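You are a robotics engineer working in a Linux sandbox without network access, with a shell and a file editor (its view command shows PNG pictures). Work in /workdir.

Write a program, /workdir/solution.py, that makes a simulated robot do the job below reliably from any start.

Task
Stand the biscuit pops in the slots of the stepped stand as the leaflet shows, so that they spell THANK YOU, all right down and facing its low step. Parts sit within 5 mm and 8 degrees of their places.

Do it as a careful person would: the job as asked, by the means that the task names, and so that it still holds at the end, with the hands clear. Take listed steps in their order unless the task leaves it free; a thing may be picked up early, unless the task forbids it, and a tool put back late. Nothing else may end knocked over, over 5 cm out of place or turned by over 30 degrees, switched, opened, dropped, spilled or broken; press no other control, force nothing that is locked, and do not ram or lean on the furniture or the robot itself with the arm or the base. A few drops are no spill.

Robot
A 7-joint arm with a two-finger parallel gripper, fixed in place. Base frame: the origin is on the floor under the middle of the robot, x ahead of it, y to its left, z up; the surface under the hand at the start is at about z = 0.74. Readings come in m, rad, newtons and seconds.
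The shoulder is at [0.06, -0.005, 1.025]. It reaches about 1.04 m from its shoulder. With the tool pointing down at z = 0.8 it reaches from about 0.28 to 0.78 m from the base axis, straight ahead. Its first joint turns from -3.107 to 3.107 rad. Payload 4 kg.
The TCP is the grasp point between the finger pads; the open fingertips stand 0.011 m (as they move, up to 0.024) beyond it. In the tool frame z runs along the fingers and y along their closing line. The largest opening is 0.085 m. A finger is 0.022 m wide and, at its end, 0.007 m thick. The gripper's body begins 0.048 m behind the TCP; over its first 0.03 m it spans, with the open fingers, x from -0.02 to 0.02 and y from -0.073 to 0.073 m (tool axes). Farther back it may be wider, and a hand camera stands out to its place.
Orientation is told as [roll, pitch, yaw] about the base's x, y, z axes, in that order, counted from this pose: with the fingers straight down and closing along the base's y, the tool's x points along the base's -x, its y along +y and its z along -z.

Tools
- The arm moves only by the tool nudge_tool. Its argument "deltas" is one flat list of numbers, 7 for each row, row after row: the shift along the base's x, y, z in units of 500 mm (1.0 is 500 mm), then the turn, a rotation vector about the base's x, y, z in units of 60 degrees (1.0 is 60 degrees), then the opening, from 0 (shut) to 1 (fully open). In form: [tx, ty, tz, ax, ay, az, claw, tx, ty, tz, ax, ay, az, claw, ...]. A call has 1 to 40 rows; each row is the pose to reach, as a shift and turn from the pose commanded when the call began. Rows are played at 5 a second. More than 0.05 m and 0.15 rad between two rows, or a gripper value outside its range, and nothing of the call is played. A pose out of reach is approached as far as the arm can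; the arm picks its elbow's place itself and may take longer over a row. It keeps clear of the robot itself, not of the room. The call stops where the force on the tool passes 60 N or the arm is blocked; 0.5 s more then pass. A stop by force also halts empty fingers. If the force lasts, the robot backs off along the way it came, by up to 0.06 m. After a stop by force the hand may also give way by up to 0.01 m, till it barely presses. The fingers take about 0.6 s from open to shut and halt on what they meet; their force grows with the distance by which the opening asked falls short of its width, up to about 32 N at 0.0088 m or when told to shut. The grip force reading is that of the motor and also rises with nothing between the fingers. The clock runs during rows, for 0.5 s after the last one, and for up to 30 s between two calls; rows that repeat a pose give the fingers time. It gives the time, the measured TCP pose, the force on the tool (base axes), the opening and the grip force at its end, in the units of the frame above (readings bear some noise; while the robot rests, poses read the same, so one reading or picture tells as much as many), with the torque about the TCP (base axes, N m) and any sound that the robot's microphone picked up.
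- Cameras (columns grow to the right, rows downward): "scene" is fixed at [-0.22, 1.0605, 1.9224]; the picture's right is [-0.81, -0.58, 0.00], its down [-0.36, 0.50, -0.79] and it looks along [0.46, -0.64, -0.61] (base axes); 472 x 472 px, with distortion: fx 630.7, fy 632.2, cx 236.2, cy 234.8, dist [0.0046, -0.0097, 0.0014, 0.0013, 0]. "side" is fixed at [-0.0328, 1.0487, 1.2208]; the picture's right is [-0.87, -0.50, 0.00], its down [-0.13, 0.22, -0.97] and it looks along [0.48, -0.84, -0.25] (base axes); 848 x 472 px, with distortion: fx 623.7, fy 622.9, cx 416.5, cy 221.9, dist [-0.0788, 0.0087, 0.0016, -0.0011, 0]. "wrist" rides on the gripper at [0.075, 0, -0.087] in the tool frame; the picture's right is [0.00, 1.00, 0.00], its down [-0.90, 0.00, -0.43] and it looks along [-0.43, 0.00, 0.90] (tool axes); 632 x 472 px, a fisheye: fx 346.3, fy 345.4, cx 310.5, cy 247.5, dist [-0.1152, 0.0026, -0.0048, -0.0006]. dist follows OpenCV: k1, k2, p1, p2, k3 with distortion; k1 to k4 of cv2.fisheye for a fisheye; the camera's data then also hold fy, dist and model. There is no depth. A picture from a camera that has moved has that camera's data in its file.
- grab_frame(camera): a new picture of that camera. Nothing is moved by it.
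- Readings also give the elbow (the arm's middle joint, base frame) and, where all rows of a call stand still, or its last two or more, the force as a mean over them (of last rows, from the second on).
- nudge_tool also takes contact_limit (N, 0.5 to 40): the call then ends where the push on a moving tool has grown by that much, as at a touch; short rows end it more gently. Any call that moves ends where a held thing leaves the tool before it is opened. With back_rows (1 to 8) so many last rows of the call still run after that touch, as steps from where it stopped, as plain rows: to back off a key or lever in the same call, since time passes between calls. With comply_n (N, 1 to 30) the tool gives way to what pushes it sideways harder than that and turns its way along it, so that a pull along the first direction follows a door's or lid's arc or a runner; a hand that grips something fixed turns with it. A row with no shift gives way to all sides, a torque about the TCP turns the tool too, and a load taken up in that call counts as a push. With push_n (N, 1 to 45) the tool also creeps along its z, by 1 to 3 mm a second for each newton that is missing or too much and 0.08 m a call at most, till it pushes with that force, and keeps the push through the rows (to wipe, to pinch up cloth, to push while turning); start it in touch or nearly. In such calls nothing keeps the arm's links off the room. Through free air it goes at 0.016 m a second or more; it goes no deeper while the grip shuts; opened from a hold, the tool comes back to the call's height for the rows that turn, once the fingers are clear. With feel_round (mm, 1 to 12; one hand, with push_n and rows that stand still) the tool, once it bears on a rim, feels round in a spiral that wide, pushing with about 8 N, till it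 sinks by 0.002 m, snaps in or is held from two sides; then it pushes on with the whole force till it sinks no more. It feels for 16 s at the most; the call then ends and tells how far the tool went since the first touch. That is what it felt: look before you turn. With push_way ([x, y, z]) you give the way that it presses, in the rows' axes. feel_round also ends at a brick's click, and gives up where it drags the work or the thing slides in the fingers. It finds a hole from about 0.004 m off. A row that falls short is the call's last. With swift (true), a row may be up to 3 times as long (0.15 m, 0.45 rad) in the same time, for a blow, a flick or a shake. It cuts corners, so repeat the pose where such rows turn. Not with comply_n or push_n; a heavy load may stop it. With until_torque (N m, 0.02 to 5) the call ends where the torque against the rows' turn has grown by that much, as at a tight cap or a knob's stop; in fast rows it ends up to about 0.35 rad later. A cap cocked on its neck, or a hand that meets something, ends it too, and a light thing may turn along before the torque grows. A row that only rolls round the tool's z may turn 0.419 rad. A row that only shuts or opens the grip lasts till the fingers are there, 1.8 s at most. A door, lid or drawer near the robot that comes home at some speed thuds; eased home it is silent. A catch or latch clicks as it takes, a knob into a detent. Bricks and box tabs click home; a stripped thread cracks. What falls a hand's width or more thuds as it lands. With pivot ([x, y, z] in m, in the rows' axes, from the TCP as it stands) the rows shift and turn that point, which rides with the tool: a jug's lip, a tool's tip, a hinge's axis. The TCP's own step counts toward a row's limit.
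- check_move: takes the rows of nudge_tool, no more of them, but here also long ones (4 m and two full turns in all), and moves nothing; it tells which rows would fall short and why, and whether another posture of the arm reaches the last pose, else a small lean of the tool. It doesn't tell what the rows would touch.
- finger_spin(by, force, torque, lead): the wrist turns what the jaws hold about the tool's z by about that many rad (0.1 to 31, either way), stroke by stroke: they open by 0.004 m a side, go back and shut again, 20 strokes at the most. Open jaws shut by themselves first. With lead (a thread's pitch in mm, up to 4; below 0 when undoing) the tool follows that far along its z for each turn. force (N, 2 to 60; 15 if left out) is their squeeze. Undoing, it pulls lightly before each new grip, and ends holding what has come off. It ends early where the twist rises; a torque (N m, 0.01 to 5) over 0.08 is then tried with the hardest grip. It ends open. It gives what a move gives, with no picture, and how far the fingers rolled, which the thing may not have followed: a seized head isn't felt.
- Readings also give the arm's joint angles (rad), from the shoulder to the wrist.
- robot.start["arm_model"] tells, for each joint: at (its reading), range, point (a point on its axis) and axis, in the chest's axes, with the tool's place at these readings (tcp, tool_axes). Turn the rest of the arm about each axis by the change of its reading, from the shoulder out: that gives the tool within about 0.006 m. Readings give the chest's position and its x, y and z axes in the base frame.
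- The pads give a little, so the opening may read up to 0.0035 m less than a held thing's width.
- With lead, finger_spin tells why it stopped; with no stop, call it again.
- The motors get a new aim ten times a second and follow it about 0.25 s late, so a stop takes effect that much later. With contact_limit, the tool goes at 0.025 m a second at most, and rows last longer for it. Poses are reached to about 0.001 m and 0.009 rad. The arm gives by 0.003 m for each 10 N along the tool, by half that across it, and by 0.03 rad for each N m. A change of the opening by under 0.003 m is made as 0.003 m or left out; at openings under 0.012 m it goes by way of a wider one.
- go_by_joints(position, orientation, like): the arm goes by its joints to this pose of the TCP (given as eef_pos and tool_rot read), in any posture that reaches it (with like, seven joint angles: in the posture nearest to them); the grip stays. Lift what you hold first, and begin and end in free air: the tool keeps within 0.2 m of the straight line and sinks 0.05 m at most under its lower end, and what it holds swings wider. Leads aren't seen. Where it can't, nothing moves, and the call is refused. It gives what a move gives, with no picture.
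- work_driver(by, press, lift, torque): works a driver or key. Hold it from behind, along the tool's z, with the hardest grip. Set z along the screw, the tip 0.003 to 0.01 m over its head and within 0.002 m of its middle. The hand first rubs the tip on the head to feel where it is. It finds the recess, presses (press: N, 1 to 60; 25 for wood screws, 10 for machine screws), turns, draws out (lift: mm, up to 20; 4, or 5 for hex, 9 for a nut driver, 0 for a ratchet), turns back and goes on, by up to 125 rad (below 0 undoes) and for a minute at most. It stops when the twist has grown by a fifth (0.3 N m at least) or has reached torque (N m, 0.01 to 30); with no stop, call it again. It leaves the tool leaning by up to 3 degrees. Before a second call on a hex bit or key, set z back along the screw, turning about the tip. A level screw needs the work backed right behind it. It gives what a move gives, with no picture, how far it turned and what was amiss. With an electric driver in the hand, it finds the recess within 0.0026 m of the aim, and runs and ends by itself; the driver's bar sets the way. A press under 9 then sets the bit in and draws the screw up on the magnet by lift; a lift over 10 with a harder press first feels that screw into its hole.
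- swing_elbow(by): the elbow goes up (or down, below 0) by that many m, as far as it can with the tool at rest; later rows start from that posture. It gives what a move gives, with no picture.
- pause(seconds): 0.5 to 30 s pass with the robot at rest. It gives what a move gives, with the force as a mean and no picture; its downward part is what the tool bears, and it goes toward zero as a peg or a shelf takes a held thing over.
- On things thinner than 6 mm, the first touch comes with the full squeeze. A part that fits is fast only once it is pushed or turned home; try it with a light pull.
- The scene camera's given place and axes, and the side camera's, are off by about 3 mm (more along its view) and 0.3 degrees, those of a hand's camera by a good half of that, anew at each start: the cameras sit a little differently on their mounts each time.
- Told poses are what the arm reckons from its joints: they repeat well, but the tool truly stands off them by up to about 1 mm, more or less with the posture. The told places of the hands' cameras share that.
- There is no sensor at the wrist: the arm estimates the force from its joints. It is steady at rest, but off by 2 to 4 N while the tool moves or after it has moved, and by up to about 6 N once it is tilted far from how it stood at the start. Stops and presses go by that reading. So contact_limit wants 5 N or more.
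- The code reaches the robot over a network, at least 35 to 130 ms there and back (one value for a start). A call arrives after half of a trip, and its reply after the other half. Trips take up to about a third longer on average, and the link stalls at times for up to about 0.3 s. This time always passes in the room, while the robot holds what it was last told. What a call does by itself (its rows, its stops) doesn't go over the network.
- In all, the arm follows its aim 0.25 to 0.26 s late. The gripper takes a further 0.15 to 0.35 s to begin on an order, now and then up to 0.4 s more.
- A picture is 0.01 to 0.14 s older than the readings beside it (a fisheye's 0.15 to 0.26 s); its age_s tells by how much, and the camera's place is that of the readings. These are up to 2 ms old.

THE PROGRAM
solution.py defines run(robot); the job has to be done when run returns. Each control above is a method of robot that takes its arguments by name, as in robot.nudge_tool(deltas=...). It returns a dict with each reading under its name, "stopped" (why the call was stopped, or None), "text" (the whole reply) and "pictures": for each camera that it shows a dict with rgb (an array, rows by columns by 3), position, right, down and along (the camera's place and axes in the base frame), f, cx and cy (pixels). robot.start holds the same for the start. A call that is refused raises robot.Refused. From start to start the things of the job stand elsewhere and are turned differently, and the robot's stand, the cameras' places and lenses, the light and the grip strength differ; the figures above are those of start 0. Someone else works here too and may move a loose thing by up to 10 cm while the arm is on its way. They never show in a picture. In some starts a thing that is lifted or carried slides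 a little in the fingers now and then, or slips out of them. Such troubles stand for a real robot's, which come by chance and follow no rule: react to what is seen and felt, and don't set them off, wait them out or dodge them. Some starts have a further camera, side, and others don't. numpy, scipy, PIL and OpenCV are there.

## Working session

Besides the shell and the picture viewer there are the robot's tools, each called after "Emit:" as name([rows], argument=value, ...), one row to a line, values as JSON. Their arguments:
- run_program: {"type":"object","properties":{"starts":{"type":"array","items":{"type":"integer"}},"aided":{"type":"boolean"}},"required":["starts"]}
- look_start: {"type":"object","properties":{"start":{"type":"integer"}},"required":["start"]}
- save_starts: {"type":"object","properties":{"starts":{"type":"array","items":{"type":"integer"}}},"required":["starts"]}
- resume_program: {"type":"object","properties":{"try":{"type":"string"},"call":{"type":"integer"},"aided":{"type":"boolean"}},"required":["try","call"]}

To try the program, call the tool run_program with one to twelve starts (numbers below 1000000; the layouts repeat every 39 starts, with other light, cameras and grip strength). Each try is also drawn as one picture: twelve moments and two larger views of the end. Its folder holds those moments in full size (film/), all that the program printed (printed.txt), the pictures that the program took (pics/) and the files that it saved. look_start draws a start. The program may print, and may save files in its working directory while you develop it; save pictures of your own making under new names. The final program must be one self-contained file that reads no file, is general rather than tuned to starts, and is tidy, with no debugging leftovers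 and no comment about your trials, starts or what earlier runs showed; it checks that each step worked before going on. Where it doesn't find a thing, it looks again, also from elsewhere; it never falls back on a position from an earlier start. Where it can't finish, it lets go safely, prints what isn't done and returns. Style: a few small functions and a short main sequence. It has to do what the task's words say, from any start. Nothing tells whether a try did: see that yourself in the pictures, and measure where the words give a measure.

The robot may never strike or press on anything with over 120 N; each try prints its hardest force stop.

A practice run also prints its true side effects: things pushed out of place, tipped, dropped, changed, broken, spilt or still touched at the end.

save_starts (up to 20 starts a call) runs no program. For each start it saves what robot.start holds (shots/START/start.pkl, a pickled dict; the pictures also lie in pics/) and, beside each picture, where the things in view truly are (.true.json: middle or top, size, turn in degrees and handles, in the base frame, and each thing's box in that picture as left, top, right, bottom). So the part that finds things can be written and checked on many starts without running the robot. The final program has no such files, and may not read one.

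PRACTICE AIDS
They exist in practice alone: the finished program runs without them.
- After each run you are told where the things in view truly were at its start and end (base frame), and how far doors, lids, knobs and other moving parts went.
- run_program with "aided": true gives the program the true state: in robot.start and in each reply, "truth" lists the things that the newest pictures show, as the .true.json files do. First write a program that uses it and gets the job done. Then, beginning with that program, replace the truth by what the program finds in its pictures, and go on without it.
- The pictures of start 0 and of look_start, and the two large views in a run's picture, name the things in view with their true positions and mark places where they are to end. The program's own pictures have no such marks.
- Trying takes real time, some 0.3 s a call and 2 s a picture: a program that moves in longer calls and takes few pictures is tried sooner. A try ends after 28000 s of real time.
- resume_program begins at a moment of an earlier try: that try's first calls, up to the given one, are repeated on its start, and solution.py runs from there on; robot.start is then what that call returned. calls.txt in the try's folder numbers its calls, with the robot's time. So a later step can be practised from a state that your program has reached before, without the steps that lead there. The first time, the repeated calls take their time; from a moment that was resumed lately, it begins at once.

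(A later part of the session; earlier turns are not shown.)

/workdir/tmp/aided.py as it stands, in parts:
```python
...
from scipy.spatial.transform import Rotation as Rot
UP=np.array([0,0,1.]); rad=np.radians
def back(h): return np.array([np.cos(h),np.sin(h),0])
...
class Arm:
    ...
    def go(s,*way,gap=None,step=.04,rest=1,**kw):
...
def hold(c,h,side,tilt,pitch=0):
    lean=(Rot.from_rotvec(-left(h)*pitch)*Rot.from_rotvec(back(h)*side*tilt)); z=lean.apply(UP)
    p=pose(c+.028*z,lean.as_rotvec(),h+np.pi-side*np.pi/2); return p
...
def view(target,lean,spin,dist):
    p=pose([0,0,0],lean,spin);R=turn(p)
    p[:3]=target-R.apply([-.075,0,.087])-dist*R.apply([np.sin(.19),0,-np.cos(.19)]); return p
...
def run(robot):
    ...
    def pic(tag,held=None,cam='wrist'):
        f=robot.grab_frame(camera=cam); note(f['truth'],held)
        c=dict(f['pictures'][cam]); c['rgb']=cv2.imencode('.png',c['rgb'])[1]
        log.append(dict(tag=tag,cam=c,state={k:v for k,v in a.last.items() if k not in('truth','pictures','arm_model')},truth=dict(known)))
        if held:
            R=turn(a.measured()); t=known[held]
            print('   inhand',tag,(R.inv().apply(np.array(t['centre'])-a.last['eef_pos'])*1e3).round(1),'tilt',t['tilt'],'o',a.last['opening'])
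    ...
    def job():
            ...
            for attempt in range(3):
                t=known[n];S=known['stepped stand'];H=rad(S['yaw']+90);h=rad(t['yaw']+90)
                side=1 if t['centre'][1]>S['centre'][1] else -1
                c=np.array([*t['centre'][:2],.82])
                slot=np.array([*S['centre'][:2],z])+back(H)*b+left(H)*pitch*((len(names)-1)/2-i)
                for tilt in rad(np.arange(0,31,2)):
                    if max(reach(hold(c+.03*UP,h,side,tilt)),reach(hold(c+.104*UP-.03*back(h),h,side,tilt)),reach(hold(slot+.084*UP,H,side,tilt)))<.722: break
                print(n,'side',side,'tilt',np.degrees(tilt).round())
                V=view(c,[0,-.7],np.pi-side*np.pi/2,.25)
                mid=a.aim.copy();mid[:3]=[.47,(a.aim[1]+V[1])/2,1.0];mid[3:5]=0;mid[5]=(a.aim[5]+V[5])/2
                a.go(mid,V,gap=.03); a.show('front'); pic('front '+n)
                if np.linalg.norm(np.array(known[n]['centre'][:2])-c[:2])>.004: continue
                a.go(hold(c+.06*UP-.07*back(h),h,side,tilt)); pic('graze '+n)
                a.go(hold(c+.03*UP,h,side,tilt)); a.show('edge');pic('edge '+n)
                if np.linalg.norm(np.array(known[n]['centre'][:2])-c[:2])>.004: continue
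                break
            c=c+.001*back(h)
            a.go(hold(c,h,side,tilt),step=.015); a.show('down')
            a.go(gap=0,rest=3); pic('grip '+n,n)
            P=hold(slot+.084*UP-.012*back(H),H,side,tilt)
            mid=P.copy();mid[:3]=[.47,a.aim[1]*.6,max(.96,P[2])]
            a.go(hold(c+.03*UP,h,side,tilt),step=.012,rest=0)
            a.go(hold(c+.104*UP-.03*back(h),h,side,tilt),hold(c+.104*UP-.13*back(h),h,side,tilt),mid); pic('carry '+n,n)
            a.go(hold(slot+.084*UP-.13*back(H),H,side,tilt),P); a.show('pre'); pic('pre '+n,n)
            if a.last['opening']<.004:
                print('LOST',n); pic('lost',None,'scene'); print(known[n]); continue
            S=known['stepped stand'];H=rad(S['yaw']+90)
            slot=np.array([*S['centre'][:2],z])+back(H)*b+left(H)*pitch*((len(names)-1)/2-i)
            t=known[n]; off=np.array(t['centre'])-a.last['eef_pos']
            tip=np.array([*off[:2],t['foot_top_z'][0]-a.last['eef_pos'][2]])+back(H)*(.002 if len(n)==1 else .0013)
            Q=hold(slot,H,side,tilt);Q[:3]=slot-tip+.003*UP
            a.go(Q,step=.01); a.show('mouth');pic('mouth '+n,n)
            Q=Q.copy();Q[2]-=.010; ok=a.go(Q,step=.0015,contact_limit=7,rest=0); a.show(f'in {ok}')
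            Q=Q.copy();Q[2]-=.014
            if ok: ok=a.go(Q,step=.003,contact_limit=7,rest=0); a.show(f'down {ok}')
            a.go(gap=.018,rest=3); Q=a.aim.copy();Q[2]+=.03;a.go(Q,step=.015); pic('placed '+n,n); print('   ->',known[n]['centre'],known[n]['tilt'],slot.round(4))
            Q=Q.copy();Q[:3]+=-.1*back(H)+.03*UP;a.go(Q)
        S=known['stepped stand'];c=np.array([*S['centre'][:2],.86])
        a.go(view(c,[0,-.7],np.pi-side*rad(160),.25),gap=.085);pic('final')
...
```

Emit:
run_program(starts=[0,1,10,13], aided=true)

```text
start 0: the program ran to its end; ended at 141 s after 85 calls; force stops 0; side effects: none; picture: runs/007_start0/film.png
truly, at the start (base frame, m): stepped stand middle [0.623, -0.017, 0.795], turned -84.0 degrees; teddy biscuit pop middle [0.644, 0.316, 0.794], turned -99.0 degrees; flower biscuit pop middle [0.652, -0.367, 0.793], turned -90.0 degrees; teddy biscuit pop middle [0.576, -0.28, 0.794], turned -90.0 degrees; letter t biscuit pop middle [0.563, 0.3, 0.794], turned -99.0 degrees; letter h biscuit pop middle [0.624, 0.202, 0.794], turned -99.0 degrees; letter a biscuit pop middle [0.651, -0.251, 0.794], turned -90.0 degrees; letter n biscuit pop middle [0.575, -0.338, 0.794], turned -90.0 degrees; letter k biscuit pop middle [0.652, 0.374, 0.794], turned -99.0 degrees; heart biscuit pop middle [0.573, 0.357, 0.793], turned -99.0 degrees; letter y biscuit pop middle [0.575, -0.222, 0.794], turned -90.0 degrees; letter o biscuit pop middle [0.634, 0.259, 0.794], turned -99.0 degrees; letter u biscuit pop middle [0.554, 0.243, 0.794], turned -99.0 degrees; heart biscuit pop middle [0.652, -0.309, 0.793], turned -90.0 degrees; waiting block middle [0.616, -0.295, 0.754], turned -90.0 degrees
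truly, at the end (base frame, m): stepped stand middle [0.623, -0.017, 0.795], turned -84.0 degrees; teddy biscuit pop middle [0.644, 0.316, 0.794], turned -99.0 degrees; flower biscuit pop middle [0.651, -0.367, 0.793], turned -90.0 degrees; teddy biscuit pop middle [0.575, -0.28, 0.794], turned -90.0 degrees; letter t biscuit pop middle [0.563, 0.3, 0.794], turned -99.0 degrees; letter h biscuit pop middle [0.624, 0.202, 0.794], turned -99.0 degrees; letter a biscuit pop middle [0.65, -0.251, 0.794], turned -90.0 degrees; letter n biscuit pop middle [0.574, -0.338, 0.794], turned -90.0 degrees; letter k biscuit pop middle [0.652, 0.374, 0.794], turned -99.0 degrees; heart biscuit pop middle [0.573, 0.357, 0.793], turned -99.0 degrees; letter y biscuit pop middle [0.574, -0.222, 0.794], turned -90.0 degrees; letter o biscuit pop middle [0.634, 0.259, 0.794], turned -99.0 degrees; letter u biscuit pop middle [0.554, 0.243, 0.794], turned -99.0 degrees; heart biscuit pop middle [0.651, -0.309, 0.793], turned -90.0 degrees; waiting block middle [0.616, -0.295, 0.754], turned -90.0 degrees; pop display leaflet middle [0.852, -0.011, 0.873], turned -83.0 degrees
flower 11:10.4/0.0 10:10.4/0.2 9:9.2/0.9 8:9.2/18.8 7:9.2/6.6 6:9.2/9.1 5:9.2/21.8
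teddy 11:11.2/0.0 10:10.4/0.1 9:9.2/2.0 8:9.2/18.8 7:9.2/7.3 6:9.2/9.6 5:9.2/21.3
a 11:11.2/0.0 10:11.2/1.9 9:10.8/14.5 8:10.8/9.1 7:10.8/10.4 6:10.8/16.9 5:10.8/18.1
y 11:11.2/0.1 10:11.2/2.8 9:10.8/15.2 8:10.8/7.0 7:10.8/16.5 6:10.8/17.1 5:10.8/18.6
heart 11:11.2/0.1 10:10.0/0.1 9:9.2/2.9 8:9.2/19.6 7:9.2/7.2 6:9.2/9.5 5:9.2/22.0

start 1: the program ran to its end; ended at 142 s after 85 calls; force stops 0; side effects: none; picture: runs/007_start1/film.png
truly, at the start (base frame, m): stepped stand middle [0.633, 0.008, 0.795], turned -89.0 degrees; teddy biscuit pop middle [0.641, 0.316, 0.794], turned -93.0 degrees; flower biscuit pop middle [0.652, -0.367, 0.793], turned -90.0 degrees; teddy biscuit pop middle [0.576, -0.28, 0.794], turned -90.0 degrees; letter t biscuit pop middle [0.563, 0.292, 0.794], turned -93.0 degrees; letter h biscuit pop middle [0.634, 0.201, 0.794], turned -93.0 degrees; letter a biscuit pop middle [0.651, -0.251, 0.794], turned -90.0 degrees; letter n biscuit pop middle [0.575, -0.338, 0.794], turned -90.0 degrees; letter k biscuit pop middle [0.644, 0.374, 0.794], turned -93.0 degrees; heart biscuit pop middle [0.567, 0.349, 0.793], turned -93.0 degrees; letter y biscuit pop middle [0.575, -0.222, 0.794], turned -90.0 degrees; letter o biscuit pop middle [0.638, 0.259, 0.794], turned -93.0 degrees; letter u biscuit pop middle [0.56, 0.234, 0.794], turned -93.0 degrees; heart biscuit pop middle [0.652, -0.309, 0.793], turned -90.0 degrees; drying block middle [0.605, 0.289, 0.754], turned -93.0 degrees
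truly, at the end (base frame, m): stepped stand middle [0.633, 0.008, 0.795], turned -89.0 degrees; teddy biscuit pop middle [0.641, 0.316, 0.794], turned -93.0 degrees; flower biscuit pop middle [0.651, -0.367, 0.793], turned -90.0 degrees; teddy biscuit pop middle [0.575, -0.28, 0.794], turned -90.0 degrees; letter t biscuit pop middle [0.563, 0.292, 0.794], turned -93.0 degrees; letter h biscuit pop middle [0.634, 0.201, 0.794], turned -93.0 degrees; letter a biscuit pop middle [0.65, -0.251, 0.794], turned -90.0 degrees; letter n biscuit pop middle [0.574, -0.338, 0.794], turned -90.0 degrees; letter k biscuit pop middle [0.644, 0.374, 0.794], turned -93.0 degrees; heart biscuit pop middle [0.567, 0.349, 0.793], turned -93.0 degrees; letter y biscuit pop middle [0.574, -0.222, 0.794], turned -90.0 degrees; letter o biscuit pop middle [0.638, 0.259, 0.794], turned -93.0 degrees; letter u biscuit pop middle [0.56, 0.234, 0.794], turned -93.0 degrees; heart biscuit pop middle [0.651, -0.309, 0.793], turned -90.0 degrees; waiting block middle [0.616, -0.295, 0.754], turned -90.0 degrees; pop display leaflet middle [0.863, 0.024, 0.873], turned -90.0 degrees
flower 11:10.9/0.2 10:9.6/0.0 9:9.3/1.1 8:8.0/21.7 7:8.0/6.2 6:8.0/8.6 5:6.7/28.8
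teddy 11:10.9/0.1 10:9.9/0.1 9:9.9/0.0 8:9.3/7.7 7:8.3/23.8 6:7.7/28.8 5:7.0/32.7
a 11:11.2/0.3 10:11.2/3.2 9:10.2/18.7 8:9.6/22.4 7:9.3/24.3 6:9.0/27.4 5:8.3/29.5
y 11:11.2/1.2 10:11.2/3.7 9:10.9/20.3 8:10.9/21.0 7:10.2/21.7 6:9.9/24.2 5:9.6/23.9
heart 11:10.9/0.0 10:9.3/0.0 9:9.3/0.9 8:9.0/24.3 7:8.3/27.4 6:8.0/29.9 5:7.7/33.9

start 10: the program ran to its end; ended at 134 s after 85 calls; force stops 0; side effects: none; picture: runs/007_start10/film.png
truly, at the start (base frame, m): stepped stand middle [0.599, 0.002, 0.795], turned -102.0 degrees; teddy biscuit pop middle [0.643, 0.325, 0.794], turned -87.0 degrees; flower biscuit pop middle [0.621, -0.371, 0.793], turned -89.0 degrees; teddy biscuit pop middle [0.543, -0.285, 0.794], turned -89.0 degrees; letter t biscuit pop middle [0.568, 0.292, 0.794], turned -87.0 degrees; letter h biscuit pop middle [0.648, 0.209, 0.794], turned -87.0 degrees; letter a biscuit pop middle [0.618, -0.255, 0.794], turned -89.0 degrees; letter n biscuit pop middle [0.544, -0.343, 0.794], turned -89.0 degrees; letter k biscuit pop middle [0.639, 0.383, 0.794], turned -87.0 degrees; heart biscuit pop middle [0.566, 0.35, 0.793], turned -87.0 degrees; letter y biscuit pop middle [0.541, -0.227, 0.794], turned -89.0 degrees; letter o biscuit pop middle [0.645, 0.267, 0.794], turned -87.0 degrees; letter u biscuit pop middle [0.571, 0.234, 0.794], turned -87.0 degrees; heart biscuit pop middle [0.62, -0.313, 0.793], turned -89.0 degrees; drying block middle [0.609, 0.294, 0.754], turned -87.0 degrees
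truly, at the end (base frame, m): stepped stand middle [0.599, 0.002, 0.795], turned -102.0 degrees; teddy biscuit pop middle [0.643, 0.325, 0.794], turned -87.0 degrees; flower biscuit pop middle [0.621, -0.371, 0.793], turned -89.0 degrees; teddy biscuit pop middle [0.544, -0.285, 0.794], turned -89.0 degrees; letter t biscuit pop middle [0.568, 0.292, 0.794], turned -87.0 degrees; letter h biscuit pop middle [0.648, 0.209, 0.794], turned -87.0 degrees; letter a biscuit pop middle [0.617, -0.255, 0.794], turned -89.0 degrees; letter n biscuit pop middle [0.543, -0.343, 0.794], turned -89.0 degrees; letter k biscuit pop middle [0.639, 0.383, 0.794], turned -87.0 degrees; heart biscuit pop middle [0.566, 0.35, 0.793], turned -87.0 degrees; letter y biscuit pop middle [0.541, -0.227, 0.794], turned -89.0 degrees; letter o biscuit pop middle [0.645, 0.267, 0.794], turned -87.0 degrees; letter u biscuit pop middle [0.571, 0.234, 0.794], turned -87.0 degrees; heart biscuit pop middle [0.62, -0.312, 0.793], turned -89.0 degrees; waiting block middle [0.584, -0.299, 0.754], turned -89.0 degrees; pop display leaflet middle [0.848, -0.026, 0.873], turned -87.0 degrees
flower 11:10.8/0.0 10:9.6/0.0 9:9.1/1.0 8:9.1/19.9 7:9.1/7.2 6:9.1/9.4 5:9.1/23.4
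teddy 11:11.3/0.0 10:10.3/0.1 9:9.1/2.1 8:9.1/20.2 7:9.1/7.5 6:9.1/10.2 5:9.1/23.5
a 11:11.3/0.0 10:11.3/1.8 9:10.8/15.7 8:10.8/16.4 7:10.8/12.7 6:10.8/17.8 5:10.8/19.8
y 11:11.3/0.0 10:11.3/2.2 9:10.8/15.6 8:10.8/9.7 7:10.8/17.9 6:10.8/17.7 5:10.8/19.1
heart 11:11.3/0.1 10:10.1/0.0 9:9.1/3.1 8:9.1/20.3 7:9.1/7.7 6:9.1/9.9 5:9.1/23.3

start 13: the program ran to its end; ended at 142 s after 85 calls; force stops 0; side effects: none; picture: runs/007_start13/film.png
truly, at the start (base frame, m): stepped stand middle [0.564, -0.101, 0.795], turned -87.0 degrees; teddy biscuit pop middle [0.624, 0.206, 0.794], turned -91.0 degrees; flower biscuit pop middle [0.652, -0.467, 0.793], turned -90.0 degrees; teddy biscuit pop middle [0.576, -0.38, 0.794], turned -90.0 degrees; letter t biscuit pop middle [0.546, 0.179, 0.794], turned -91.0 degrees; letter h biscuit pop middle [0.62, 0.09, 0.794], turned -91.0 degrees; letter a biscuit pop middle [0.651, -0.351, 0.794], turned -90.0 degrees; letter n biscuit pop middle [0.575, -0.438, 0.794], turned -90.0 degrees; letter k biscuit pop middle [0.624, 0.264, 0.794], turned -91.0 degrees; heart biscuit pop middle [0.548, 0.237, 0.793], turned -91.0 degrees; letter y biscuit pop middle [0.575, -0.322, 0.794], turned -90.0 degrees; letter o biscuit pop middle [0.622, 0.148, 0.794], turned -91.0 degrees; letter u biscuit pop middle [0.545, 0.121, 0.794], turned -91.0 degrees; heart biscuit pop middle [0.652, -0.409, 0.793], turned -90.0 degrees; drying block middle [0.588, 0.178, 0.754], turned -91.0 degrees
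truly, at the end (base frame, m): stepped stand middle [0.564, -0.101, 0.795], turned -87.0 degrees; teddy biscuit pop middle [0.624, 0.206, 0.794], turned -91.0 degrees; flower biscuit pop middle [0.651, -0.467, 0.793], turned -90.0 degrees; teddy biscuit pop middle [0.575, -0.38, 0.794], turned -90.0 degrees; letter t biscuit pop middle [0.546, 0.179, 0.794], turned -91.0 degrees; letter h biscuit pop middle [0.62, 0.09, 0.794], turned -91.0 degrees; letter a biscuit pop middle [0.651, -0.351, 0.794], turned -90.0 degrees; letter n biscuit pop middle [0.574, -0.438, 0.794], turned -90.0 degrees; letter k biscuit pop middle [0.624, 0.264, 0.794], turned -91.0 degrees; heart biscuit pop middle [0.548, 0.237, 0.793], turned -91.0 degrees; letter y biscuit pop middle [0.574, -0.322, 0.794], turned -90.0 degrees; letter o biscuit pop middle [0.622, 0.148, 0.794], turned -91.0 degrees; letter u biscuit pop middle [0.545, 0.121, 0.794], turned -91.0 degrees; heart biscuit pop middle [0.651, -0.409, 0.793], turned -90.0 degrees; waiting block middle [0.616, -0.395, 0.754], turned -90.0 degrees; pop display leaflet middle [0.873, -0.097, 0.873], turned -89.0 degrees
er); short by 0.019 m and 0.017 rad)
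joints allow a turn about the tool's z of: [5.411, -0.698]
chest position: [0.0001, -0.0, 1.0247]
chest axes: [[1.0, 0.0, 0.0], [0.0, 1.0, 0.0], [0.0, 0.0, 1.0]] [ 0.653 -0.467  0.848  0.     0.     4.712]
flower 11:10.8/0.0 10:9.6/0.2 9:8.8/0.1 8:8.0/0.1 7:6.0/0.0 6:6.4/0.1 5:4.4/0.1
STOP time: 29.6
eef_pos: [0.6298, -0.4118, 0.9397]
tool_rot: [0.007, -0.007, -1.447]
force: [-0.5, 0.2, -0.4]
wrist_torque: [-0.15, -0.09, -0.11]
opening: 0.0184
grip_force: 0.0
joint angles: [-0.628, 1.253, -0.093, 0.023, 0.093, 1.857, 2.321]
elbow: [0.38, -0.239, 1.157]
out of reach, approached as far as the arm can: row 1 (row 1: joint 4 at its end (1 is at the shoulder); short by 0.029 m and 0.07 rad)
joints allow a turn about the tool's z of: [5.411, -0.698]
chest position: [0.0001, -0.0, 1.0247]
chest axes: [[1.0, 0.0, 0.0], [0.0, 1.0, 0.0], [0.0, 0.0, 1.0]] [ 0.652 -0.467  0.948  0.     0.     4.712]
teddy 11:10.4/0.0 10:9.2/0.2 9:9.2/1.3 8:9.2/18.8 7:9.2/6.9 6:9.2/9.2 5:9.2/21.2
a 11:11.2/0.1 10:11.2/2.1 9:10.8/14.1 8:10.8/15.5 7:10.8/11.6 6:10.8/16.4 5:10.8/18.2
y 11:11.2/0.0 10:11.2/2.4 9:10.8/15.3 8:10.8/15.0 7:10.8/11.4 6:10.8/16.8 5:10.8/18.2
STOP time: 114.9
eef_pos: [0.6386, -0.3935, 0.9471]
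tool_rot: [0.005, -0.005, -1.567]
force: [0.2, 0.6, -0.2]
wrist_torque: [-0.23, 0.02, 0.06]
opening: 0.0252
grip_force: 0.1
joint angles: [-0.6, 1.232, -0.049, 0.042, 0.049, 1.859, 2.171]
elbow: [0.3849, -0.228, 1.165]
out of reach, approached as far as the arm can: row 3 (row 3: joint 4 at its end (1 is at the shoulder); short by 0.021 m and 0.0 rad)
joints allow a turn about the tool's z of: [5.236, -0.873]
chest position: [0.0001, -0.0, 1.0247]
chest axes: [[1.0, 0.0, 0.0], [0.0, 1.0, 0.0], [0.0, 0.0, 1.0]] [ 0.652 -0.409  0.948  0.     0.     4.712]
heart 11:11.2/0.1 10:10.0/0.1 9:9.2/2.5 8:9.2/19.5 7:9.2/6.8 6:9.2/9.8 5:9.2/21.4
STOP time: 141.6
eef_pos: [0.6507, -0.4077, 0.8815]
tool_rot: [0.005, -0.004, -1.569]
force: [-0.8, 0.3, -0.5]
wrist_torque: [-0.06, -0.07, 0.13]
opening: 0.0184
grip_force: 0.0
joint angles: [-0.606, 1.325, -0.026, 0.042, 0.026, 1.768, 2.178]
elbow: [0.392, -0.237, 1.127]
out of reach, approached as far as the arm can: row 2 (row 2: joint 4 at its end (1 is at the shoulder); short by 0.034 m and 0.0 rad)
joints allow a turn about the tool's z of: [5.236, -0.873]
chest position: [0.0001, -0.0, 1.0247]
chest axes: [[1.0, 0.0, 0.0], [0.0, 1.0, 0.0], [0.0, 0.0, 1.0]] [ 0.652 -0.409  0.948  0.     0.     4.712]
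```

```bash
cd /workdir; python3 - <<'E'
s=open('tmp/aided.py').read()
s=s.replace("a.go(gap=0,rest=3); pic('grip '+n,n)","""for g in (.007,.006,.005,.004):
                a.go(gap=g,rest=3)
                if a.last['grip_force']>14: break
            print('   grip',g,a.last['opening'],a.last['grip_force']); pic('grip '+n,n)""")
s=s.replace("UP=np.array","""import builtins
_f=open('out.txt','w')
def print(*a):
    builtins.print(*a,file=_f,flush=True)
    if a and a[0] in('MOVED','LOST'): builtins.print(*a)
UP=np.array""",1)
s=s.replace("if a.last['opening']<.004:","if a.last['grip_force']<2:")
s=s.replace("V=view(c,[0,-.7],np.pi-side*np.pi/2,.25)","V=view(c,[0,-.6],np.pi-side*np.pi/2,.22)")
s=s.replace("a.go(hold(c+.06*UP-.07*back(h),h,side,tilt)); pic('graze '+n)","a.go(hold(c+.06*UP-.07*back(h),h,side,tilt))\n                if i==0: pic('graze '+n)")
s=s.replace("pic('mouth '+n,n)","pass")
open('tmp/aided.py','w').write(s)
E
cp tmp/aided.py solution.py
```

```text
(no output)
```

Emit:
run_program(starts=[2,3,4,5,6,7,16,17,33,35], aided=true)

```text
start 2: the program ran to its end; ended at 374 s after 281 calls; force stops 0; side effects: none; picture: runs/008_start2/film.png
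truly, at the start (base frame, m): stepped stand middle [0.64, -0.051, 0.795], turned -98.0 degrees; teddy biscuit pop middle [0.688, 0.27, 0.794], turned -88.0 degrees; flower biscuit pop middle [0.68, -0.413, 0.793], turned -76.0 degrees; teddy biscuit pop middle [0.585, -0.347, 0.794], turned -76.0 degrees; letter t biscuit pop middle [0.612, 0.238, 0.794], turned -88.0 degrees; letter h biscuit pop middle [0.691, 0.154, 0.794], turned -88.0 degrees; letter a biscuit pop middle [0.651, -0.3, 0.794], turned -76.0 degrees; letter n biscuit pop middle [0.599, -0.404, 0.794], turned -76.0 degrees; letter k biscuit pop middle [0.685, 0.328, 0.794], turned -88.0 degrees; heart biscuit pop middle [0.611, 0.296, 0.793], turned -88.0 degrees; letter y biscuit pop middle [0.57, -0.291, 0.794], turned -76.0 degrees; letter o biscuit pop middle [0.689, 0.212, 0.794], turned -88.0 degrees; letter u biscuit pop middle [0.614, 0.18, 0.794], turned -88.0 degrees; heart biscuit pop middle [0.666, -0.356, 0.793], turned -76.0 degrees; drying block middle [0.653, 0.239, 0.754], turned -88.0 degrees
truly, at the end (base frame, m): stepped stand middle [0.64, -0.051, 0.795], turned -98.0 degrees; teddy biscuit pop middle [0.698, 0.021, 0.876], turned -98.0 degrees; flower biscuit pop middle [0.688, -0.058, 0.875], turned -98.0 degrees; teddy biscuit pop middle [0.675, -0.137, 0.876], turned -98.0 degrees; letter t biscuit pop middle [0.653, 0.056, 0.836], turned -98.0 degrees; letter h biscuit pop middle [0.645, 0.003, 0.836], turned -99.0 degrees; letter a biscuit pop middle [0.637, -0.051, 0.836], turned -98.0 degrees; letter n biscuit pop middle [0.629, -0.104, 0.836], turned -98.0 degrees; letter k biscuit pop middle [0.621, -0.158, 0.836], turned -98.0 degrees; heart biscuit pop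 middle [0.604, 0.064, 0.795], turned -98.0 degrees; letter y biscuit pop middle [0.595, 0.01, 0.796], turned -98.0 degrees; letter o biscuit pop middle [0.587, -0.043, 0.796], turned -98.0 degrees; letter u biscuit pop middle [0.579, -0.097, 0.796], turned -98.0 degrees; heart biscuit pop middle [0.573, -0.151, 0.795], turned -98.0 degrees; pop display leaflet middle [0.895, -0.069, 0.873], turned -95.0 degrees; waiting block middle [0.628, -0.351, 0.754], turned -76.0 degrees

start 3: the program ran to its end; ended at 328 s after 265 calls; force stops 0; side effects: none; picture: runs/008_start3/film.png
truly, at the start (base frame, m): stepped stand middle [0.676, -0.063, 0.795], turned -98.0 degrees; teddy biscuit pop middle [0.703, 0.267, 0.794], turned -94.0 degrees; flower biscuit pop middle [0.702, -0.417, 0.793], turned -90.0 degrees; teddy biscuit pop middle [0.626, -0.33, 0.794], turned -90.0 degrees; letter t biscuit pop middle [0.624, 0.244, 0.794], turned -94.0 degrees; letter h biscuit pop middle [0.694, 0.152, 0.794], turned -94.0 degrees; letter a biscuit pop middle [0.701, -0.301, 0.794], turned -90.0 degrees; letter n biscuit pop middle [0.625, -0.388, 0.794], turned -90.0 degrees; letter k biscuit pop middle [0.706, 0.325, 0.794], turned -94.0 degrees; heart biscuit pop middle [0.629, 0.302, 0.793], turned -94.0 degrees; letter y biscuit pop middle [0.625, -0.272, 0.794], turned -90.0 degrees; letter o biscuit pop middle [0.698, 0.21, 0.794], turned -94.0 degrees; letter u biscuit pop middle [0.62, 0.186, 0.794], turned -94.0 degrees; heart biscuit pop middle [0.702, -0.359, 0.793], turned -90.0 degrees; drying block middle [0.666, 0.241, 0.754], turned -94.0 degrees
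truly, at the end (base frame, m): stepped stand middle [0.676, -0.063, 0.795], turned -98.0 degrees; teddy biscuit pop middle [0.703, 0.267, 0.794], turned -94.0 degrees; flower biscuit pop middle [0.723, -0.069, 0.875], turned -98.0 degrees; teddy biscuit pop middle [0.711, -0.149, 0.876], turned -98.0 degrees; letter t biscuit pop middle [0.688, 0.044, 0.836], turned -98.0 degrees; letter h biscuit pop middle [0.68, -0.009, 0.836], turned -98.0 degrees; letter a biscuit pop middle [0.673, -0.062, 0.836], turned -98.0 degrees; letter n biscuit pop middle [0.665, -0.116, 0.836], turned -98.0 degrees; letter k biscuit pop middle [0.706, 0.325, 0.794], turned -94.0 degrees; heart biscuit pop middle [0.629, 0.302, 0.793], turned -94.0 degrees; letter y biscuit pop middle [0.631, -0.002, 0.796], turned -98.0 degrees; letter o biscuit pop middle [0.698, 0.21, 0.794], turned -94.0 degrees; letter u biscuit pop middle [0.617, -0.109, 0.796], turned -98.0 degrees; heart biscuit pop middle [0.61, -0.163, 0.795], turned -98.0 degrees; pop display leaflet middle [0.908, -0.084, 0.873], turned -89.0 degrees; waiting block middle [0.666, -0.345, 0.754], turned -90.0 degrees
LOST teddyL
LOST k
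LOST heartL
LOST o

start 4: the program ran to its end; ended at 344 s after 269 calls; force stops 0; side effects: none; picture: runs/008_start4/film.png
truly, at the start (base frame, m): stepped stand middle [0.601, 0.098, 0.795], turned -95.0 degrees; teddy biscuit pop middle [0.631, 0.42, 0.794], turned -89.0 degrees; flower biscuit pop middle [0.652, -0.267, 0.793], turned -90.0 degrees; teddy biscuit pop middle [0.575, -0.18, 0.794], turned -90.0 degrees; letter t biscuit pop middle [0.554, 0.389, 0.794], turned -89.0 degrees; letter h biscuit pop middle [0.632, 0.304, 0.794], turned -89.0 degrees; letter a biscuit pop middle [0.651, -0.151, 0.794], turned -90.0 degrees; letter n biscuit pop middle [0.575, -0.238, 0.794], turned -90.0 degrees; letter k biscuit pop middle [0.629, 0.478, 0.794], turned -89.0 degrees; heart biscuit pop middle [0.555, 0.447, 0.793], turned -89.0 degrees; letter y biscuit pop middle [0.575, -0.122, 0.794], turned -90.0 degrees; letter o biscuit pop middle [0.631, 0.362, 0.794], turned -89.0 degrees; letter u biscuit pop middle [0.555, 0.331, 0.794], turned -89.0 degrees; heart biscuit pop middle [0.651, -0.209, 0.793], turned -90.0 degrees; waiting block middle [0.616, -0.195, 0.754], turned -90.0 degrees
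truly, at the end (base frame, m): stepped stand middle [0.601, 0.098, 0.795], turned -95.0 degrees; teddy biscuit pop middle [0.656, 0.173, 0.876], turned -95.0 degrees; flower biscuit pop middle [0.651, -0.267, 0.793], turned -90.0 degrees; teddy biscuit pop middle [0.64, 0.014, 0.876], turned -95.0 degrees; letter t biscuit pop middle [0.611, 0.206, 0.836], turned -95.0 degrees; letter h biscuit pop middle [0.602, 0.152, 0.836], turned -95.0 degrees; letter a biscuit pop middle [0.597, 0.099, 0.836], turned -95.0 degrees; letter n biscuit pop middle [0.595, 0.045, 0.836], turned -95.0 degrees; letter k biscuit pop middle [0.587, -0.009, 0.836], turned -95.0 degrees; heart biscuit pop middle [0.559, 0.21, 0.795], turned -95.0 degrees; letter y biscuit pop middle [0.552, 0.157, 0.796], turned -95.0 degrees; letter o biscuit pop middle [0.547, 0.103, 0.796], turned -95.0 degrees; letter u biscuit pop middle [0.542, 0.049, 0.796], turned -95.0 degrees; heart biscuit pop middle [0.651, -0.209, 0.793], turned -90.0 degrees; pop display leaflet middle [0.845, 0.064, 0.873], turned -98.0 degrees; waiting block middle [0.616, -0.195, 0.754], turned -90.0 degrees
LOST flower
LOST heartR

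start 5: the program ran to its end; ended at 391 s after 293 calls; force stops 0; side effects: none; picture: runs/008_start5/film.png
truly, at the start (base frame, m): stepped stand middle [0.667, 0.041, 0.795], turned -98.0 degrees; teddy biscuit pop middle [0.684, 0.372, 0.794], turned -82.0 degrees; flower biscuit pop middle [0.702, -0.317, 0.793], turned -90.0 degrees; teddy biscuit pop middle [0.625, -0.23, 0.794], turned -90.0 degrees; letter t biscuit pop middle [0.612, 0.332, 0.794], turned -82.0 degrees; letter h biscuit pop middle [0.699, 0.257, 0.794], turned -82.0 degrees; letter a biscuit pop middle [0.701, -0.201, 0.794], turned -90.0 degrees; letter n biscuit pop middle [0.625, -0.288, 0.794], turned -90.0 degrees; letter k biscuit pop middle [0.674, 0.429, 0.794], turned -82.0 degrees; heart biscuit pop middle [0.604, 0.39, 0.793], turned -82.0 degrees; letter y biscuit pop middle [0.625, -0.172, 0.794], turned -90.0 degrees; letter o biscuit pop middle [0.691, 0.314, 0.794], turned -82.0 degrees; letter u biscuit pop middle [0.62, 0.275, 0.794], turned -82.0 degrees; heart biscuit pop middle [0.702, -0.259, 0.793], turned -90.0 degrees; waiting block middle [0.666, -0.245, 0.754], turned -90.0 degrees
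truly, at the end (base frame, m): stepped stand middle [0.667, 0.041, 0.795], turned -98.0 degrees; teddy biscuit pop middle [0.728, 0.116, 0.876], turned -98.0 degrees; flower biscuit pop middle [0.714, 0.034, 0.875], turned -98.0 degrees; teddy biscuit pop middle [0.703, -0.045, 0.876], turned -98.0 degrees; letter t biscuit pop middle [0.678, 0.148, 0.836], turned -98.0 degrees; letter h biscuit pop middle [0.672, 0.095, 0.836], turned -98.0 degrees; letter a biscuit pop middle [0.667, 0.039, 0.836], turned -98.0 degrees; letter n biscuit pop middle [0.656, -0.012, 0.836], turned -98.0 degrees; letter k biscuit pop middle [0.649, -0.064, 0.836], turned -98.0 degrees; heart biscuit pop middle [0.629, 0.155, 0.795], turned -98.0 degrees; letter y biscuit pop middle [0.621, 0.101, 0.796], turned -98.0 degrees; letter o biscuit pop middle [0.614, 0.048, 0.796], turned -98.0 degrees; letter u biscuit pop middle [0.607, -0.006, 0.796], turned -98.0 degrees; heart biscuit pop middle [0.601, -0.06, 0.795], turned -98.0 degrees; pop display leaflet middle [0.891, 0.037, 0.873], turned -87.0 degrees; waiting block middle [0.665, -0.245, 0.754], turned -90.0 degrees

start 6: the program ran to its end; ended at 402 s after 295 calls; force stops 0; side effects: none; picture: runs/008_start6/film.png
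truly, at the start (base frame, m): stepped stand middle [0.617, -0.009, 0.795], turned -92.0 degrees; teddy biscuit pop middle [0.701, 0.314, 0.794], turned -90.0 degrees; flower biscuit pop middle [0.702, -0.367, 0.793], turned -90.0 degrees; teddy biscuit pop middle [0.626, -0.28, 0.794], turned -90.0 degrees; letter t biscuit pop middle [0.624, 0.285, 0.794], turned -90.0 degrees; letter h biscuit pop middle [0.7, 0.198, 0.794], turned -90.0 degrees; letter a biscuit pop middle [0.701, -0.251, 0.794], turned -90.0 degrees; letter n biscuit pop middle [0.625, -0.338, 0.794], turned -90.0 degrees; letter k biscuit pop middle [0.7, 0.372, 0.794], turned -90.0 degrees; heart biscuit pop middle [0.625, 0.343, 0.793], turned -90.0 degrees; letter y biscuit pop middle [0.625, -0.222, 0.794], turned -90.0 degrees; letter o biscuit pop middle [0.7, 0.256, 0.794], turned -90.0 degrees; letter u biscuit pop middle [0.624, 0.227, 0.794], turned -90.0 degrees; heart biscuit pop middle [0.702, -0.309, 0.793], turned -90.0 degrees
truly, at the end (base frame, m): stepped stand middle [0.617, -0.009, 0.795], turned -92.0 degrees; teddy biscuit pop middle [0.666, 0.069, 0.876], turned -91.0 degrees; flower biscuit pop middle [0.664, -0.01, 0.875], turned -92.0 degrees; teddy biscuit pop middle [0.663, -0.091, 0.876], turned -92.0 degrees; letter t biscuit pop middle [0.62, 0.098, 0.836], turned -92.0 degrees; letter h biscuit pop middle [0.615, 0.045, 0.836], turned -92.0 degrees; letter a biscuit pop middle [0.613, -0.009, 0.836], turned -92.0 degrees; letter n biscuit pop middle [0.612, -0.063, 0.836], turned -92.0 degrees; letter k biscuit pop middle [0.61, -0.117, 0.836], turned -92.0 degrees; heart biscuit pop middle [0.567, 0.101, 0.795], turned -92.0 degrees; letter y biscuit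 pop middle [0.565, 0.047, 0.796], turned -92.0 degrees; letter o biscuit pop middle [0.563, -0.007, 0.796], turned -92.0 degrees; letter u biscuit pop middle [0.562, -0.061, 0.796], turned -92.0 degrees; heart biscuit pop middle [0.562, -0.114, 0.795], turned -92.0 degrees; pop display leaflet middle [0.883, -0.033, 0.873], turned -83.0 degrees; waiting block middle [0.666, -0.295, 0.754], turned -90.0 degrees

start 7: the program ran to its end; ended at 366 s after 280 calls; force stops 0; side effects: none; picture: runs/008_start7/film.png
truly, at the start (base frame, m): stepped stand middle [0.562, 0.103, 0.795], turned -91.0 degrees; teddy biscuit pop middle [0.651, 0.414, 0.794], turned -90.0 degrees; flower biscuit pop middle [0.652, -0.267, 0.793], turned -90.0 degrees; teddy biscuit pop middle [0.575, -0.18, 0.794], turned -90.0 degrees; letter t biscuit pop middle [0.574, 0.385, 0.794], turned -90.0 degrees; letter h biscuit pop middle [0.65, 0.298, 0.794], turned -90.0 degrees; letter a biscuit pop middle [0.651, -0.151, 0.794], turned -90.0 degrees; letter n biscuit pop middle [0.575, -0.238, 0.794], turned -90.0 degrees; letter k biscuit pop middle [0.65, 0.472, 0.794], turned -90.0 degrees; heart biscuit pop middle [0.575, 0.443, 0.793], turned -90.0 degrees; letter y biscuit pop middle [0.575, -0.122, 0.794], turned -90.0 degrees; letter o biscuit pop middle [0.65, 0.356, 0.794], turned -90.0 degrees; letter u biscuit pop middle [0.574, 0.327, 0.794], turned -90.0 degrees; heart biscuit pop middle [0.651, -0.209, 0.793], turned -90.0 degrees; drying block middle [0.616, 0.385, 0.754], turned -90.0 degrees
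truly, at the end (base frame, m): stepped stand middle [0.562, 0.103, 0.795], turned -91.0 degrees; teddy biscuit pop middle [0.61, 0.183, 0.876], turned -91.0 degrees; flower biscuit pop middle [0.609, 0.102, 0.875], turned -91.0 degrees; teddy biscuit pop middle [0.61, 0.022, 0.876], turned -91.0 degrees; letter t biscuit pop middle [0.56, 0.211, 0.836], turned -91.0 degrees; letter h biscuit pop middle [0.559, 0.157, 0.836], turned -91.0 degrees; letter a biscuit pop middle [0.558, 0.103, 0.836], turned -91.0 degrees; letter n biscuit pop middle [0.557, 0.049, 0.836], turned -91.0 degrees; letter k biscuit pop middle [0.556, -0.005, 0.836], turned -91.0 degrees; heart biscuit pop middle [0.511, 0.212, 0.795], turned -91.0 degrees; letter y biscuit pop middle [0.509, 0.158, 0.796], turned -91.0 degrees; letter o biscuit pop middle [0.508, 0.104, 0.796], turned -91.0 degrees; letter u biscuit pop middle [0.507, 0.05, 0.796], turned -91.0 degrees; heart biscuit pop middle [0.507, -0.004, 0.795], turned -91.0 degrees; waiting block middle [0.616, -0.195, 0.754], turned -90.0 degrees; pop display leaflet middle [0.852, 0.112, 0.873], turned -97.0 degrees

start 16: the program ran to its end; ended at 396 s after 305 calls; force stops 0; side effects: none; picture: runs/008_start16/film.png
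truly, at the start (base frame, m): stepped stand middle [0.641, -0.059, 0.795], turned -92.0 degrees; teddy biscuit pop middle [0.671, 0.259, 0.794], turned -95.0 degrees; flower biscuit pop middle [0.703, -0.411, 0.793], turned -83.0 degrees; teddy biscuit pop middle [0.617, -0.333, 0.794], turned -83.0 degrees; letter t biscuit pop middle [0.591, 0.237, 0.794], turned -95.0 degrees; letter h biscuit pop middle [0.659, 0.143, 0.794], turned -95.0 degrees; letter a biscuit pop middle [0.688, -0.295, 0.794], turned -83.0 degrees; letter n biscuit pop middle [0.623, -0.391, 0.794], turned -83.0 degrees; letter k biscuit pop middle [0.675, 0.317, 0.794], turned -95.0 degrees; heart biscuit pop middle [0.598, 0.295, 0.793], turned -95.0 degrees; letter y biscuit pop middle [0.609, -0.276, 0.794], turned -83.0 degrees; letter o biscuit pop middle [0.664, 0.201, 0.794], turned -95.0 degrees; letter u biscuit pop middle [0.586, 0.179, 0.794], turned -95.0 degrees; heart biscuit pop middle [0.696, -0.353, 0.793], turned -83.0 degrees; drying block middle [0.633, 0.233, 0.754], turned -95.0 degrees
truly, at the end (base frame, m): stepped stand middle [0.641, -0.059, 0.795], turned -92.0 degrees; teddy biscuit pop middle [0.691, 0.02, 0.876], turned -92.0 degrees; flower biscuit pop middle [0.688, -0.061, 0.875], turned -92.0 degrees; teddy biscuit pop middle [0.686, -0.141, 0.876], turned -92.0 degrees; letter t biscuit pop middle [0.641, 0.048, 0.836], turned -92.0 degrees; letter h biscuit pop middle [0.639, -0.005, 0.836], turned -92.0 degrees; letter a biscuit pop middle [0.537, -0.539, 0.746], turned -23.0 degrees; letter n biscuit pop middle [0.636, -0.114, 0.836], turned -92.0 degrees; letter k biscuit pop middle [0.634, -0.167, 0.836], turned -92.0 degrees; heart biscuit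 pop middle [0.591, 0.05, 0.795], turned -92.0 degrees; letter y biscuit pop middle [0.589, -0.002, 0.796], turned -92.0 degrees; letter o biscuit pop middle [0.588, -0.057, 0.796], turned -92.0 degrees; letter u biscuit pop middle [0.586, -0.112, 0.796], turned -92.0 degrees; heart biscuit pop middle [0.585, -0.166, 0.795], turned -92.0 degrees; pop display leaflet middle [0.898, -0.062, 0.873], turned -81.0 degrees; waiting block middle [0.659, -0.343, 0.754], turned -83.0 degrees
LOST a

start 17: the program ran to its end; ended at 375 s after 281 calls; force stops 0; side effects: none; picture: runs/008_start17/film.png
truly, at the start (base frame, m): stepped stand middle [0.617, 0.031, 0.795], turned -87.0 degrees; teddy biscuit pop middle [0.674, 0.356, 0.794], turned -110.0 degrees; flower biscuit pop middle [0.702, -0.317, 0.793], turned -90.0 degrees; teddy biscuit pop middle [0.625, -0.23, 0.794], turned -90.0 degrees; letter t biscuit pop middle [0.592, 0.355, 0.794], turned -110.0 degrees; letter h biscuit pop middle [0.634, 0.248, 0.794], turned -110.0 degrees; letter a biscuit pop middle [0.701, -0.201, 0.794], turned -90.0 degrees; letter n biscuit pop middle [0.625, -0.288, 0.794], turned -90.0 degrees; letter k biscuit pop middle [0.693, 0.411, 0.794], turned -110.0 degrees; heart biscuit pop middle [0.612, 0.41, 0.793], turned -110.0 degrees; letter y biscuit pop middle [0.625, -0.172, 0.794], turned -90.0 degrees; letter o biscuit pop middle [0.654, 0.302, 0.794], turned -110.0 degrees; letter u biscuit pop middle [0.572, 0.301, 0.794], turned -110.0 degrees; heart biscuit pop middle [0.702, -0.259, 0.793], turned -90.0 degrees; waiting block middle [0.666, -0.245, 0.754], turned -90.0 degrees
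truly, at the end (base frame, m): stepped stand middle [0.617, 0.031, 0.795], turned -87.0 degrees; teddy biscuit pop middle [0.661, 0.113, 0.876], turned -87.0 degrees; flower biscuit pop middle [0.665, 0.034, 0.875], turned -87.0 degrees; teddy biscuit pop middle [0.669, -0.046, 0.876], turned -87.0 degrees; letter t biscuit pop middle [0.608, 0.138, 0.836], turned -87.0 degrees; letter h biscuit pop middle [0.614, 0.086, 0.836], turned -87.0 degrees; letter a biscuit pop middle [0.613, 0.031, 0.836], turned -87.0 degrees; letter n biscuit pop middle [0.616, -0.023, 0.836], turned -87.0 degrees; letter k biscuit pop middle [0.622, -0.077, 0.836], turned -87.0 degrees; heart biscuit pop middle [0.559, 0.136, 0.795], turned -87.0 degrees; letter y biscuit pop middle [0.561, 0.082, 0.796], turned -87.0 degrees; letter o biscuit pop middle [0.563, 0.028, 0.796], turned -87.0 degrees; letter u biscuit pop middle [0.566, -0.025, 0.796], turned -87.0 degrees; heart biscuit pop middle [0.57, -0.079, 0.795], turned -87.0 degrees; waiting block middle [0.666, -0.245, 0.754], turned -90.0 degrees; pop display leaflet middle [0.91, 0.015, 0.873], turned -94.0 degrees

start 33: the program ran to its end; ended at 366 s after 276 calls; force stops 0; side effects: none; picture: runs/008_start33/film.png
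truly, at the start (base frame, m): stepped stand middle [0.622, 0.05, 0.795], turned -92.0 degrees; teddy biscuit pop middle [0.67, 0.374, 0.794], turned -88.0 degrees; flower biscuit pop middle [0.712, -0.304, 0.793], turned -65.0 degrees; teddy biscuit pop middle [0.606, -0.256, 0.794], turned -65.0 degrees; letter t biscuit pop middle [0.594, 0.343, 0.794], turned -88.0 degrees; letter h biscuit pop middle [0.672, 0.258, 0.794], turned -88.0 degrees; letter a biscuit pop middle [0.662, -0.199, 0.794], turned -65.0 degrees; letter n biscuit pop middle [0.63, -0.309, 0.794], turned -65.0 degrees; letter k biscuit pop middle [0.667, 0.432, 0.794], turned -88.0 degrees; heart biscuit pop middle [0.593, 0.401, 0.793], turned -88.0 degrees; letter y biscuit pop middle [0.581, -0.204, 0.794], turned -65.0 degrees; letter o biscuit pop middle [0.671, 0.316, 0.794], turned -88.0 degrees; letter u biscuit pop middle [0.596, 0.285, 0.794], turned -88.0 degrees; heart biscuit pop middle [0.687, -0.251, 0.793], turned -65.0 degrees; waiting block middle [0.649, -0.253, 0.754], turned -65.0 degrees; drying block middle [0.635, 0.344, 0.754], turned -88.0 degrees
truly, at the end (base frame, m): stepped stand middle [0.622, 0.05, 0.795], turned -92.0 degrees; teddy biscuit pop middle [0.672, 0.128, 0.876], turned -92.0 degrees; flower biscuit pop middle [0.668, 0.048, 0.875], turned -92.0 degrees; teddy biscuit pop middle [0.669, -0.032, 0.876], turned -93.0 degrees; letter t biscuit pop middle [0.622, 0.158, 0.836], turned -92.0 degrees; letter h biscuit pop middle [0.62, 0.104, 0.836], turned -92.0 degrees; letter a biscuit pop middle [0.618, 0.05, 0.836], turned -92.0 degrees; letter n biscuit pop middle [0.616, -0.004, 0.836], turned -92.0 degrees; letter k biscuit pop middle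 [0.614, -0.058, 0.836], turned -92.0 degrees; heart biscuit pop middle [0.572, 0.159, 0.795], turned -92.0 degrees; letter y biscuit pop middle [0.57, 0.105, 0.796], turned -92.0 degrees; letter o biscuit pop middle [0.568, 0.052, 0.796], turned -92.0 degrees; letter u biscuit pop middle [0.566, -0.003, 0.796], turned -92.0 degrees; heart biscuit pop middle [0.565, -0.056, 0.795], turned -92.0 degrees; waiting block middle [0.649, -0.253, 0.754], turned -65.0 degrees; drying block middle [0.635, 0.344, 0.754], turned -88.0 degrees

start 35: the program ran to its end; ended at 373 s after 280 calls; force stops 0; side effects: none; picture: runs/008_start35/film.png
truly, at the start (base frame, m): stepped stand middle [0.62, 0.091, 0.795], turned -86.0 degrees; teddy biscuit pop middle [0.67, 0.405, 0.794], turned -84.0 degrees; flower biscuit pop middle [0.719, -0.261, 0.793], turned -77.0 degrees; teddy biscuit pop middle [0.625, -0.194, 0.794], turned -77.0 degrees; letter t biscuit pop middle [0.596, 0.368, 0.794], turned -84.0 degrees; letter h biscuit pop middle [0.681, 0.29, 0.794], turned -84.0 degrees; letter a biscuit pop middle [0.691, -0.148, 0.794], turned -77.0 degrees; letter n biscuit pop middle [0.637, -0.25, 0.794], turned -77.0 degrees; letter k biscuit pop middle [0.663, 0.463, 0.794], turned -84.0 degrees; heart biscuit pop middle [0.591, 0.426, 0.793], turned -84.0 degrees; letter y biscuit pop middle [0.611, -0.137, 0.794], turned -77.0 degrees; letter o biscuit pop middle [0.675, 0.348, 0.794], turned -84.0 degrees; letter u biscuit pop middle [0.603, 0.311, 0.794], turned -84.0 degrees; heart biscuit pop middle [0.705, -0.205, 0.793], turned -77.0 degrees; waiting block middle [0.668, -0.199, 0.754], turned -77.0 degrees
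truly, at the end (base frame, m): stepped stand middle [0.62, 0.091, 0.795], turned -86.0 degrees; teddy biscuit pop middle [0.661, 0.174, 0.876], turned -86.0 degrees; flower biscuit pop middle [0.668, 0.095, 0.875], turned -86.0 degrees; teddy biscuit pop middle [0.674, 0.015, 0.876], turned -86.0 degrees; letter t biscuit pop middle [0.612, 0.198, 0.836], turned -86.0 degrees; letter h biscuit pop middle [0.613, 0.144, 0.836], turned -86.0 degrees; letter a biscuit pop middle [0.617, 0.09, 0.836], turned -86.0 degrees; letter n biscuit pop middle [0.621, 0.036, 0.836], turned -86.0 degrees; letter k biscuit pop middle [0.625, -0.018, 0.836], turned -86.0 degrees; heart biscuit pop middle [0.559, 0.194, 0.795], turned -86.0 degrees; letter y biscuit pop middle [0.563, 0.14, 0.796], turned -86.0 degrees; letter o biscuit pop middle [0.567, 0.086, 0.796], turned -86.0 degrees; letter u biscuit pop middle [0.571, 0.032, 0.796], turned -86.0 degrees; heart biscuit pop middle [0.576, -0.022, 0.795], turned -86.0 degrees; drying block middle [0.636, 0.372, 0.754], turned -84.0 degrees; waiting block middle [0.667, -0.199, 0.754], turned -77.0 degrees
```

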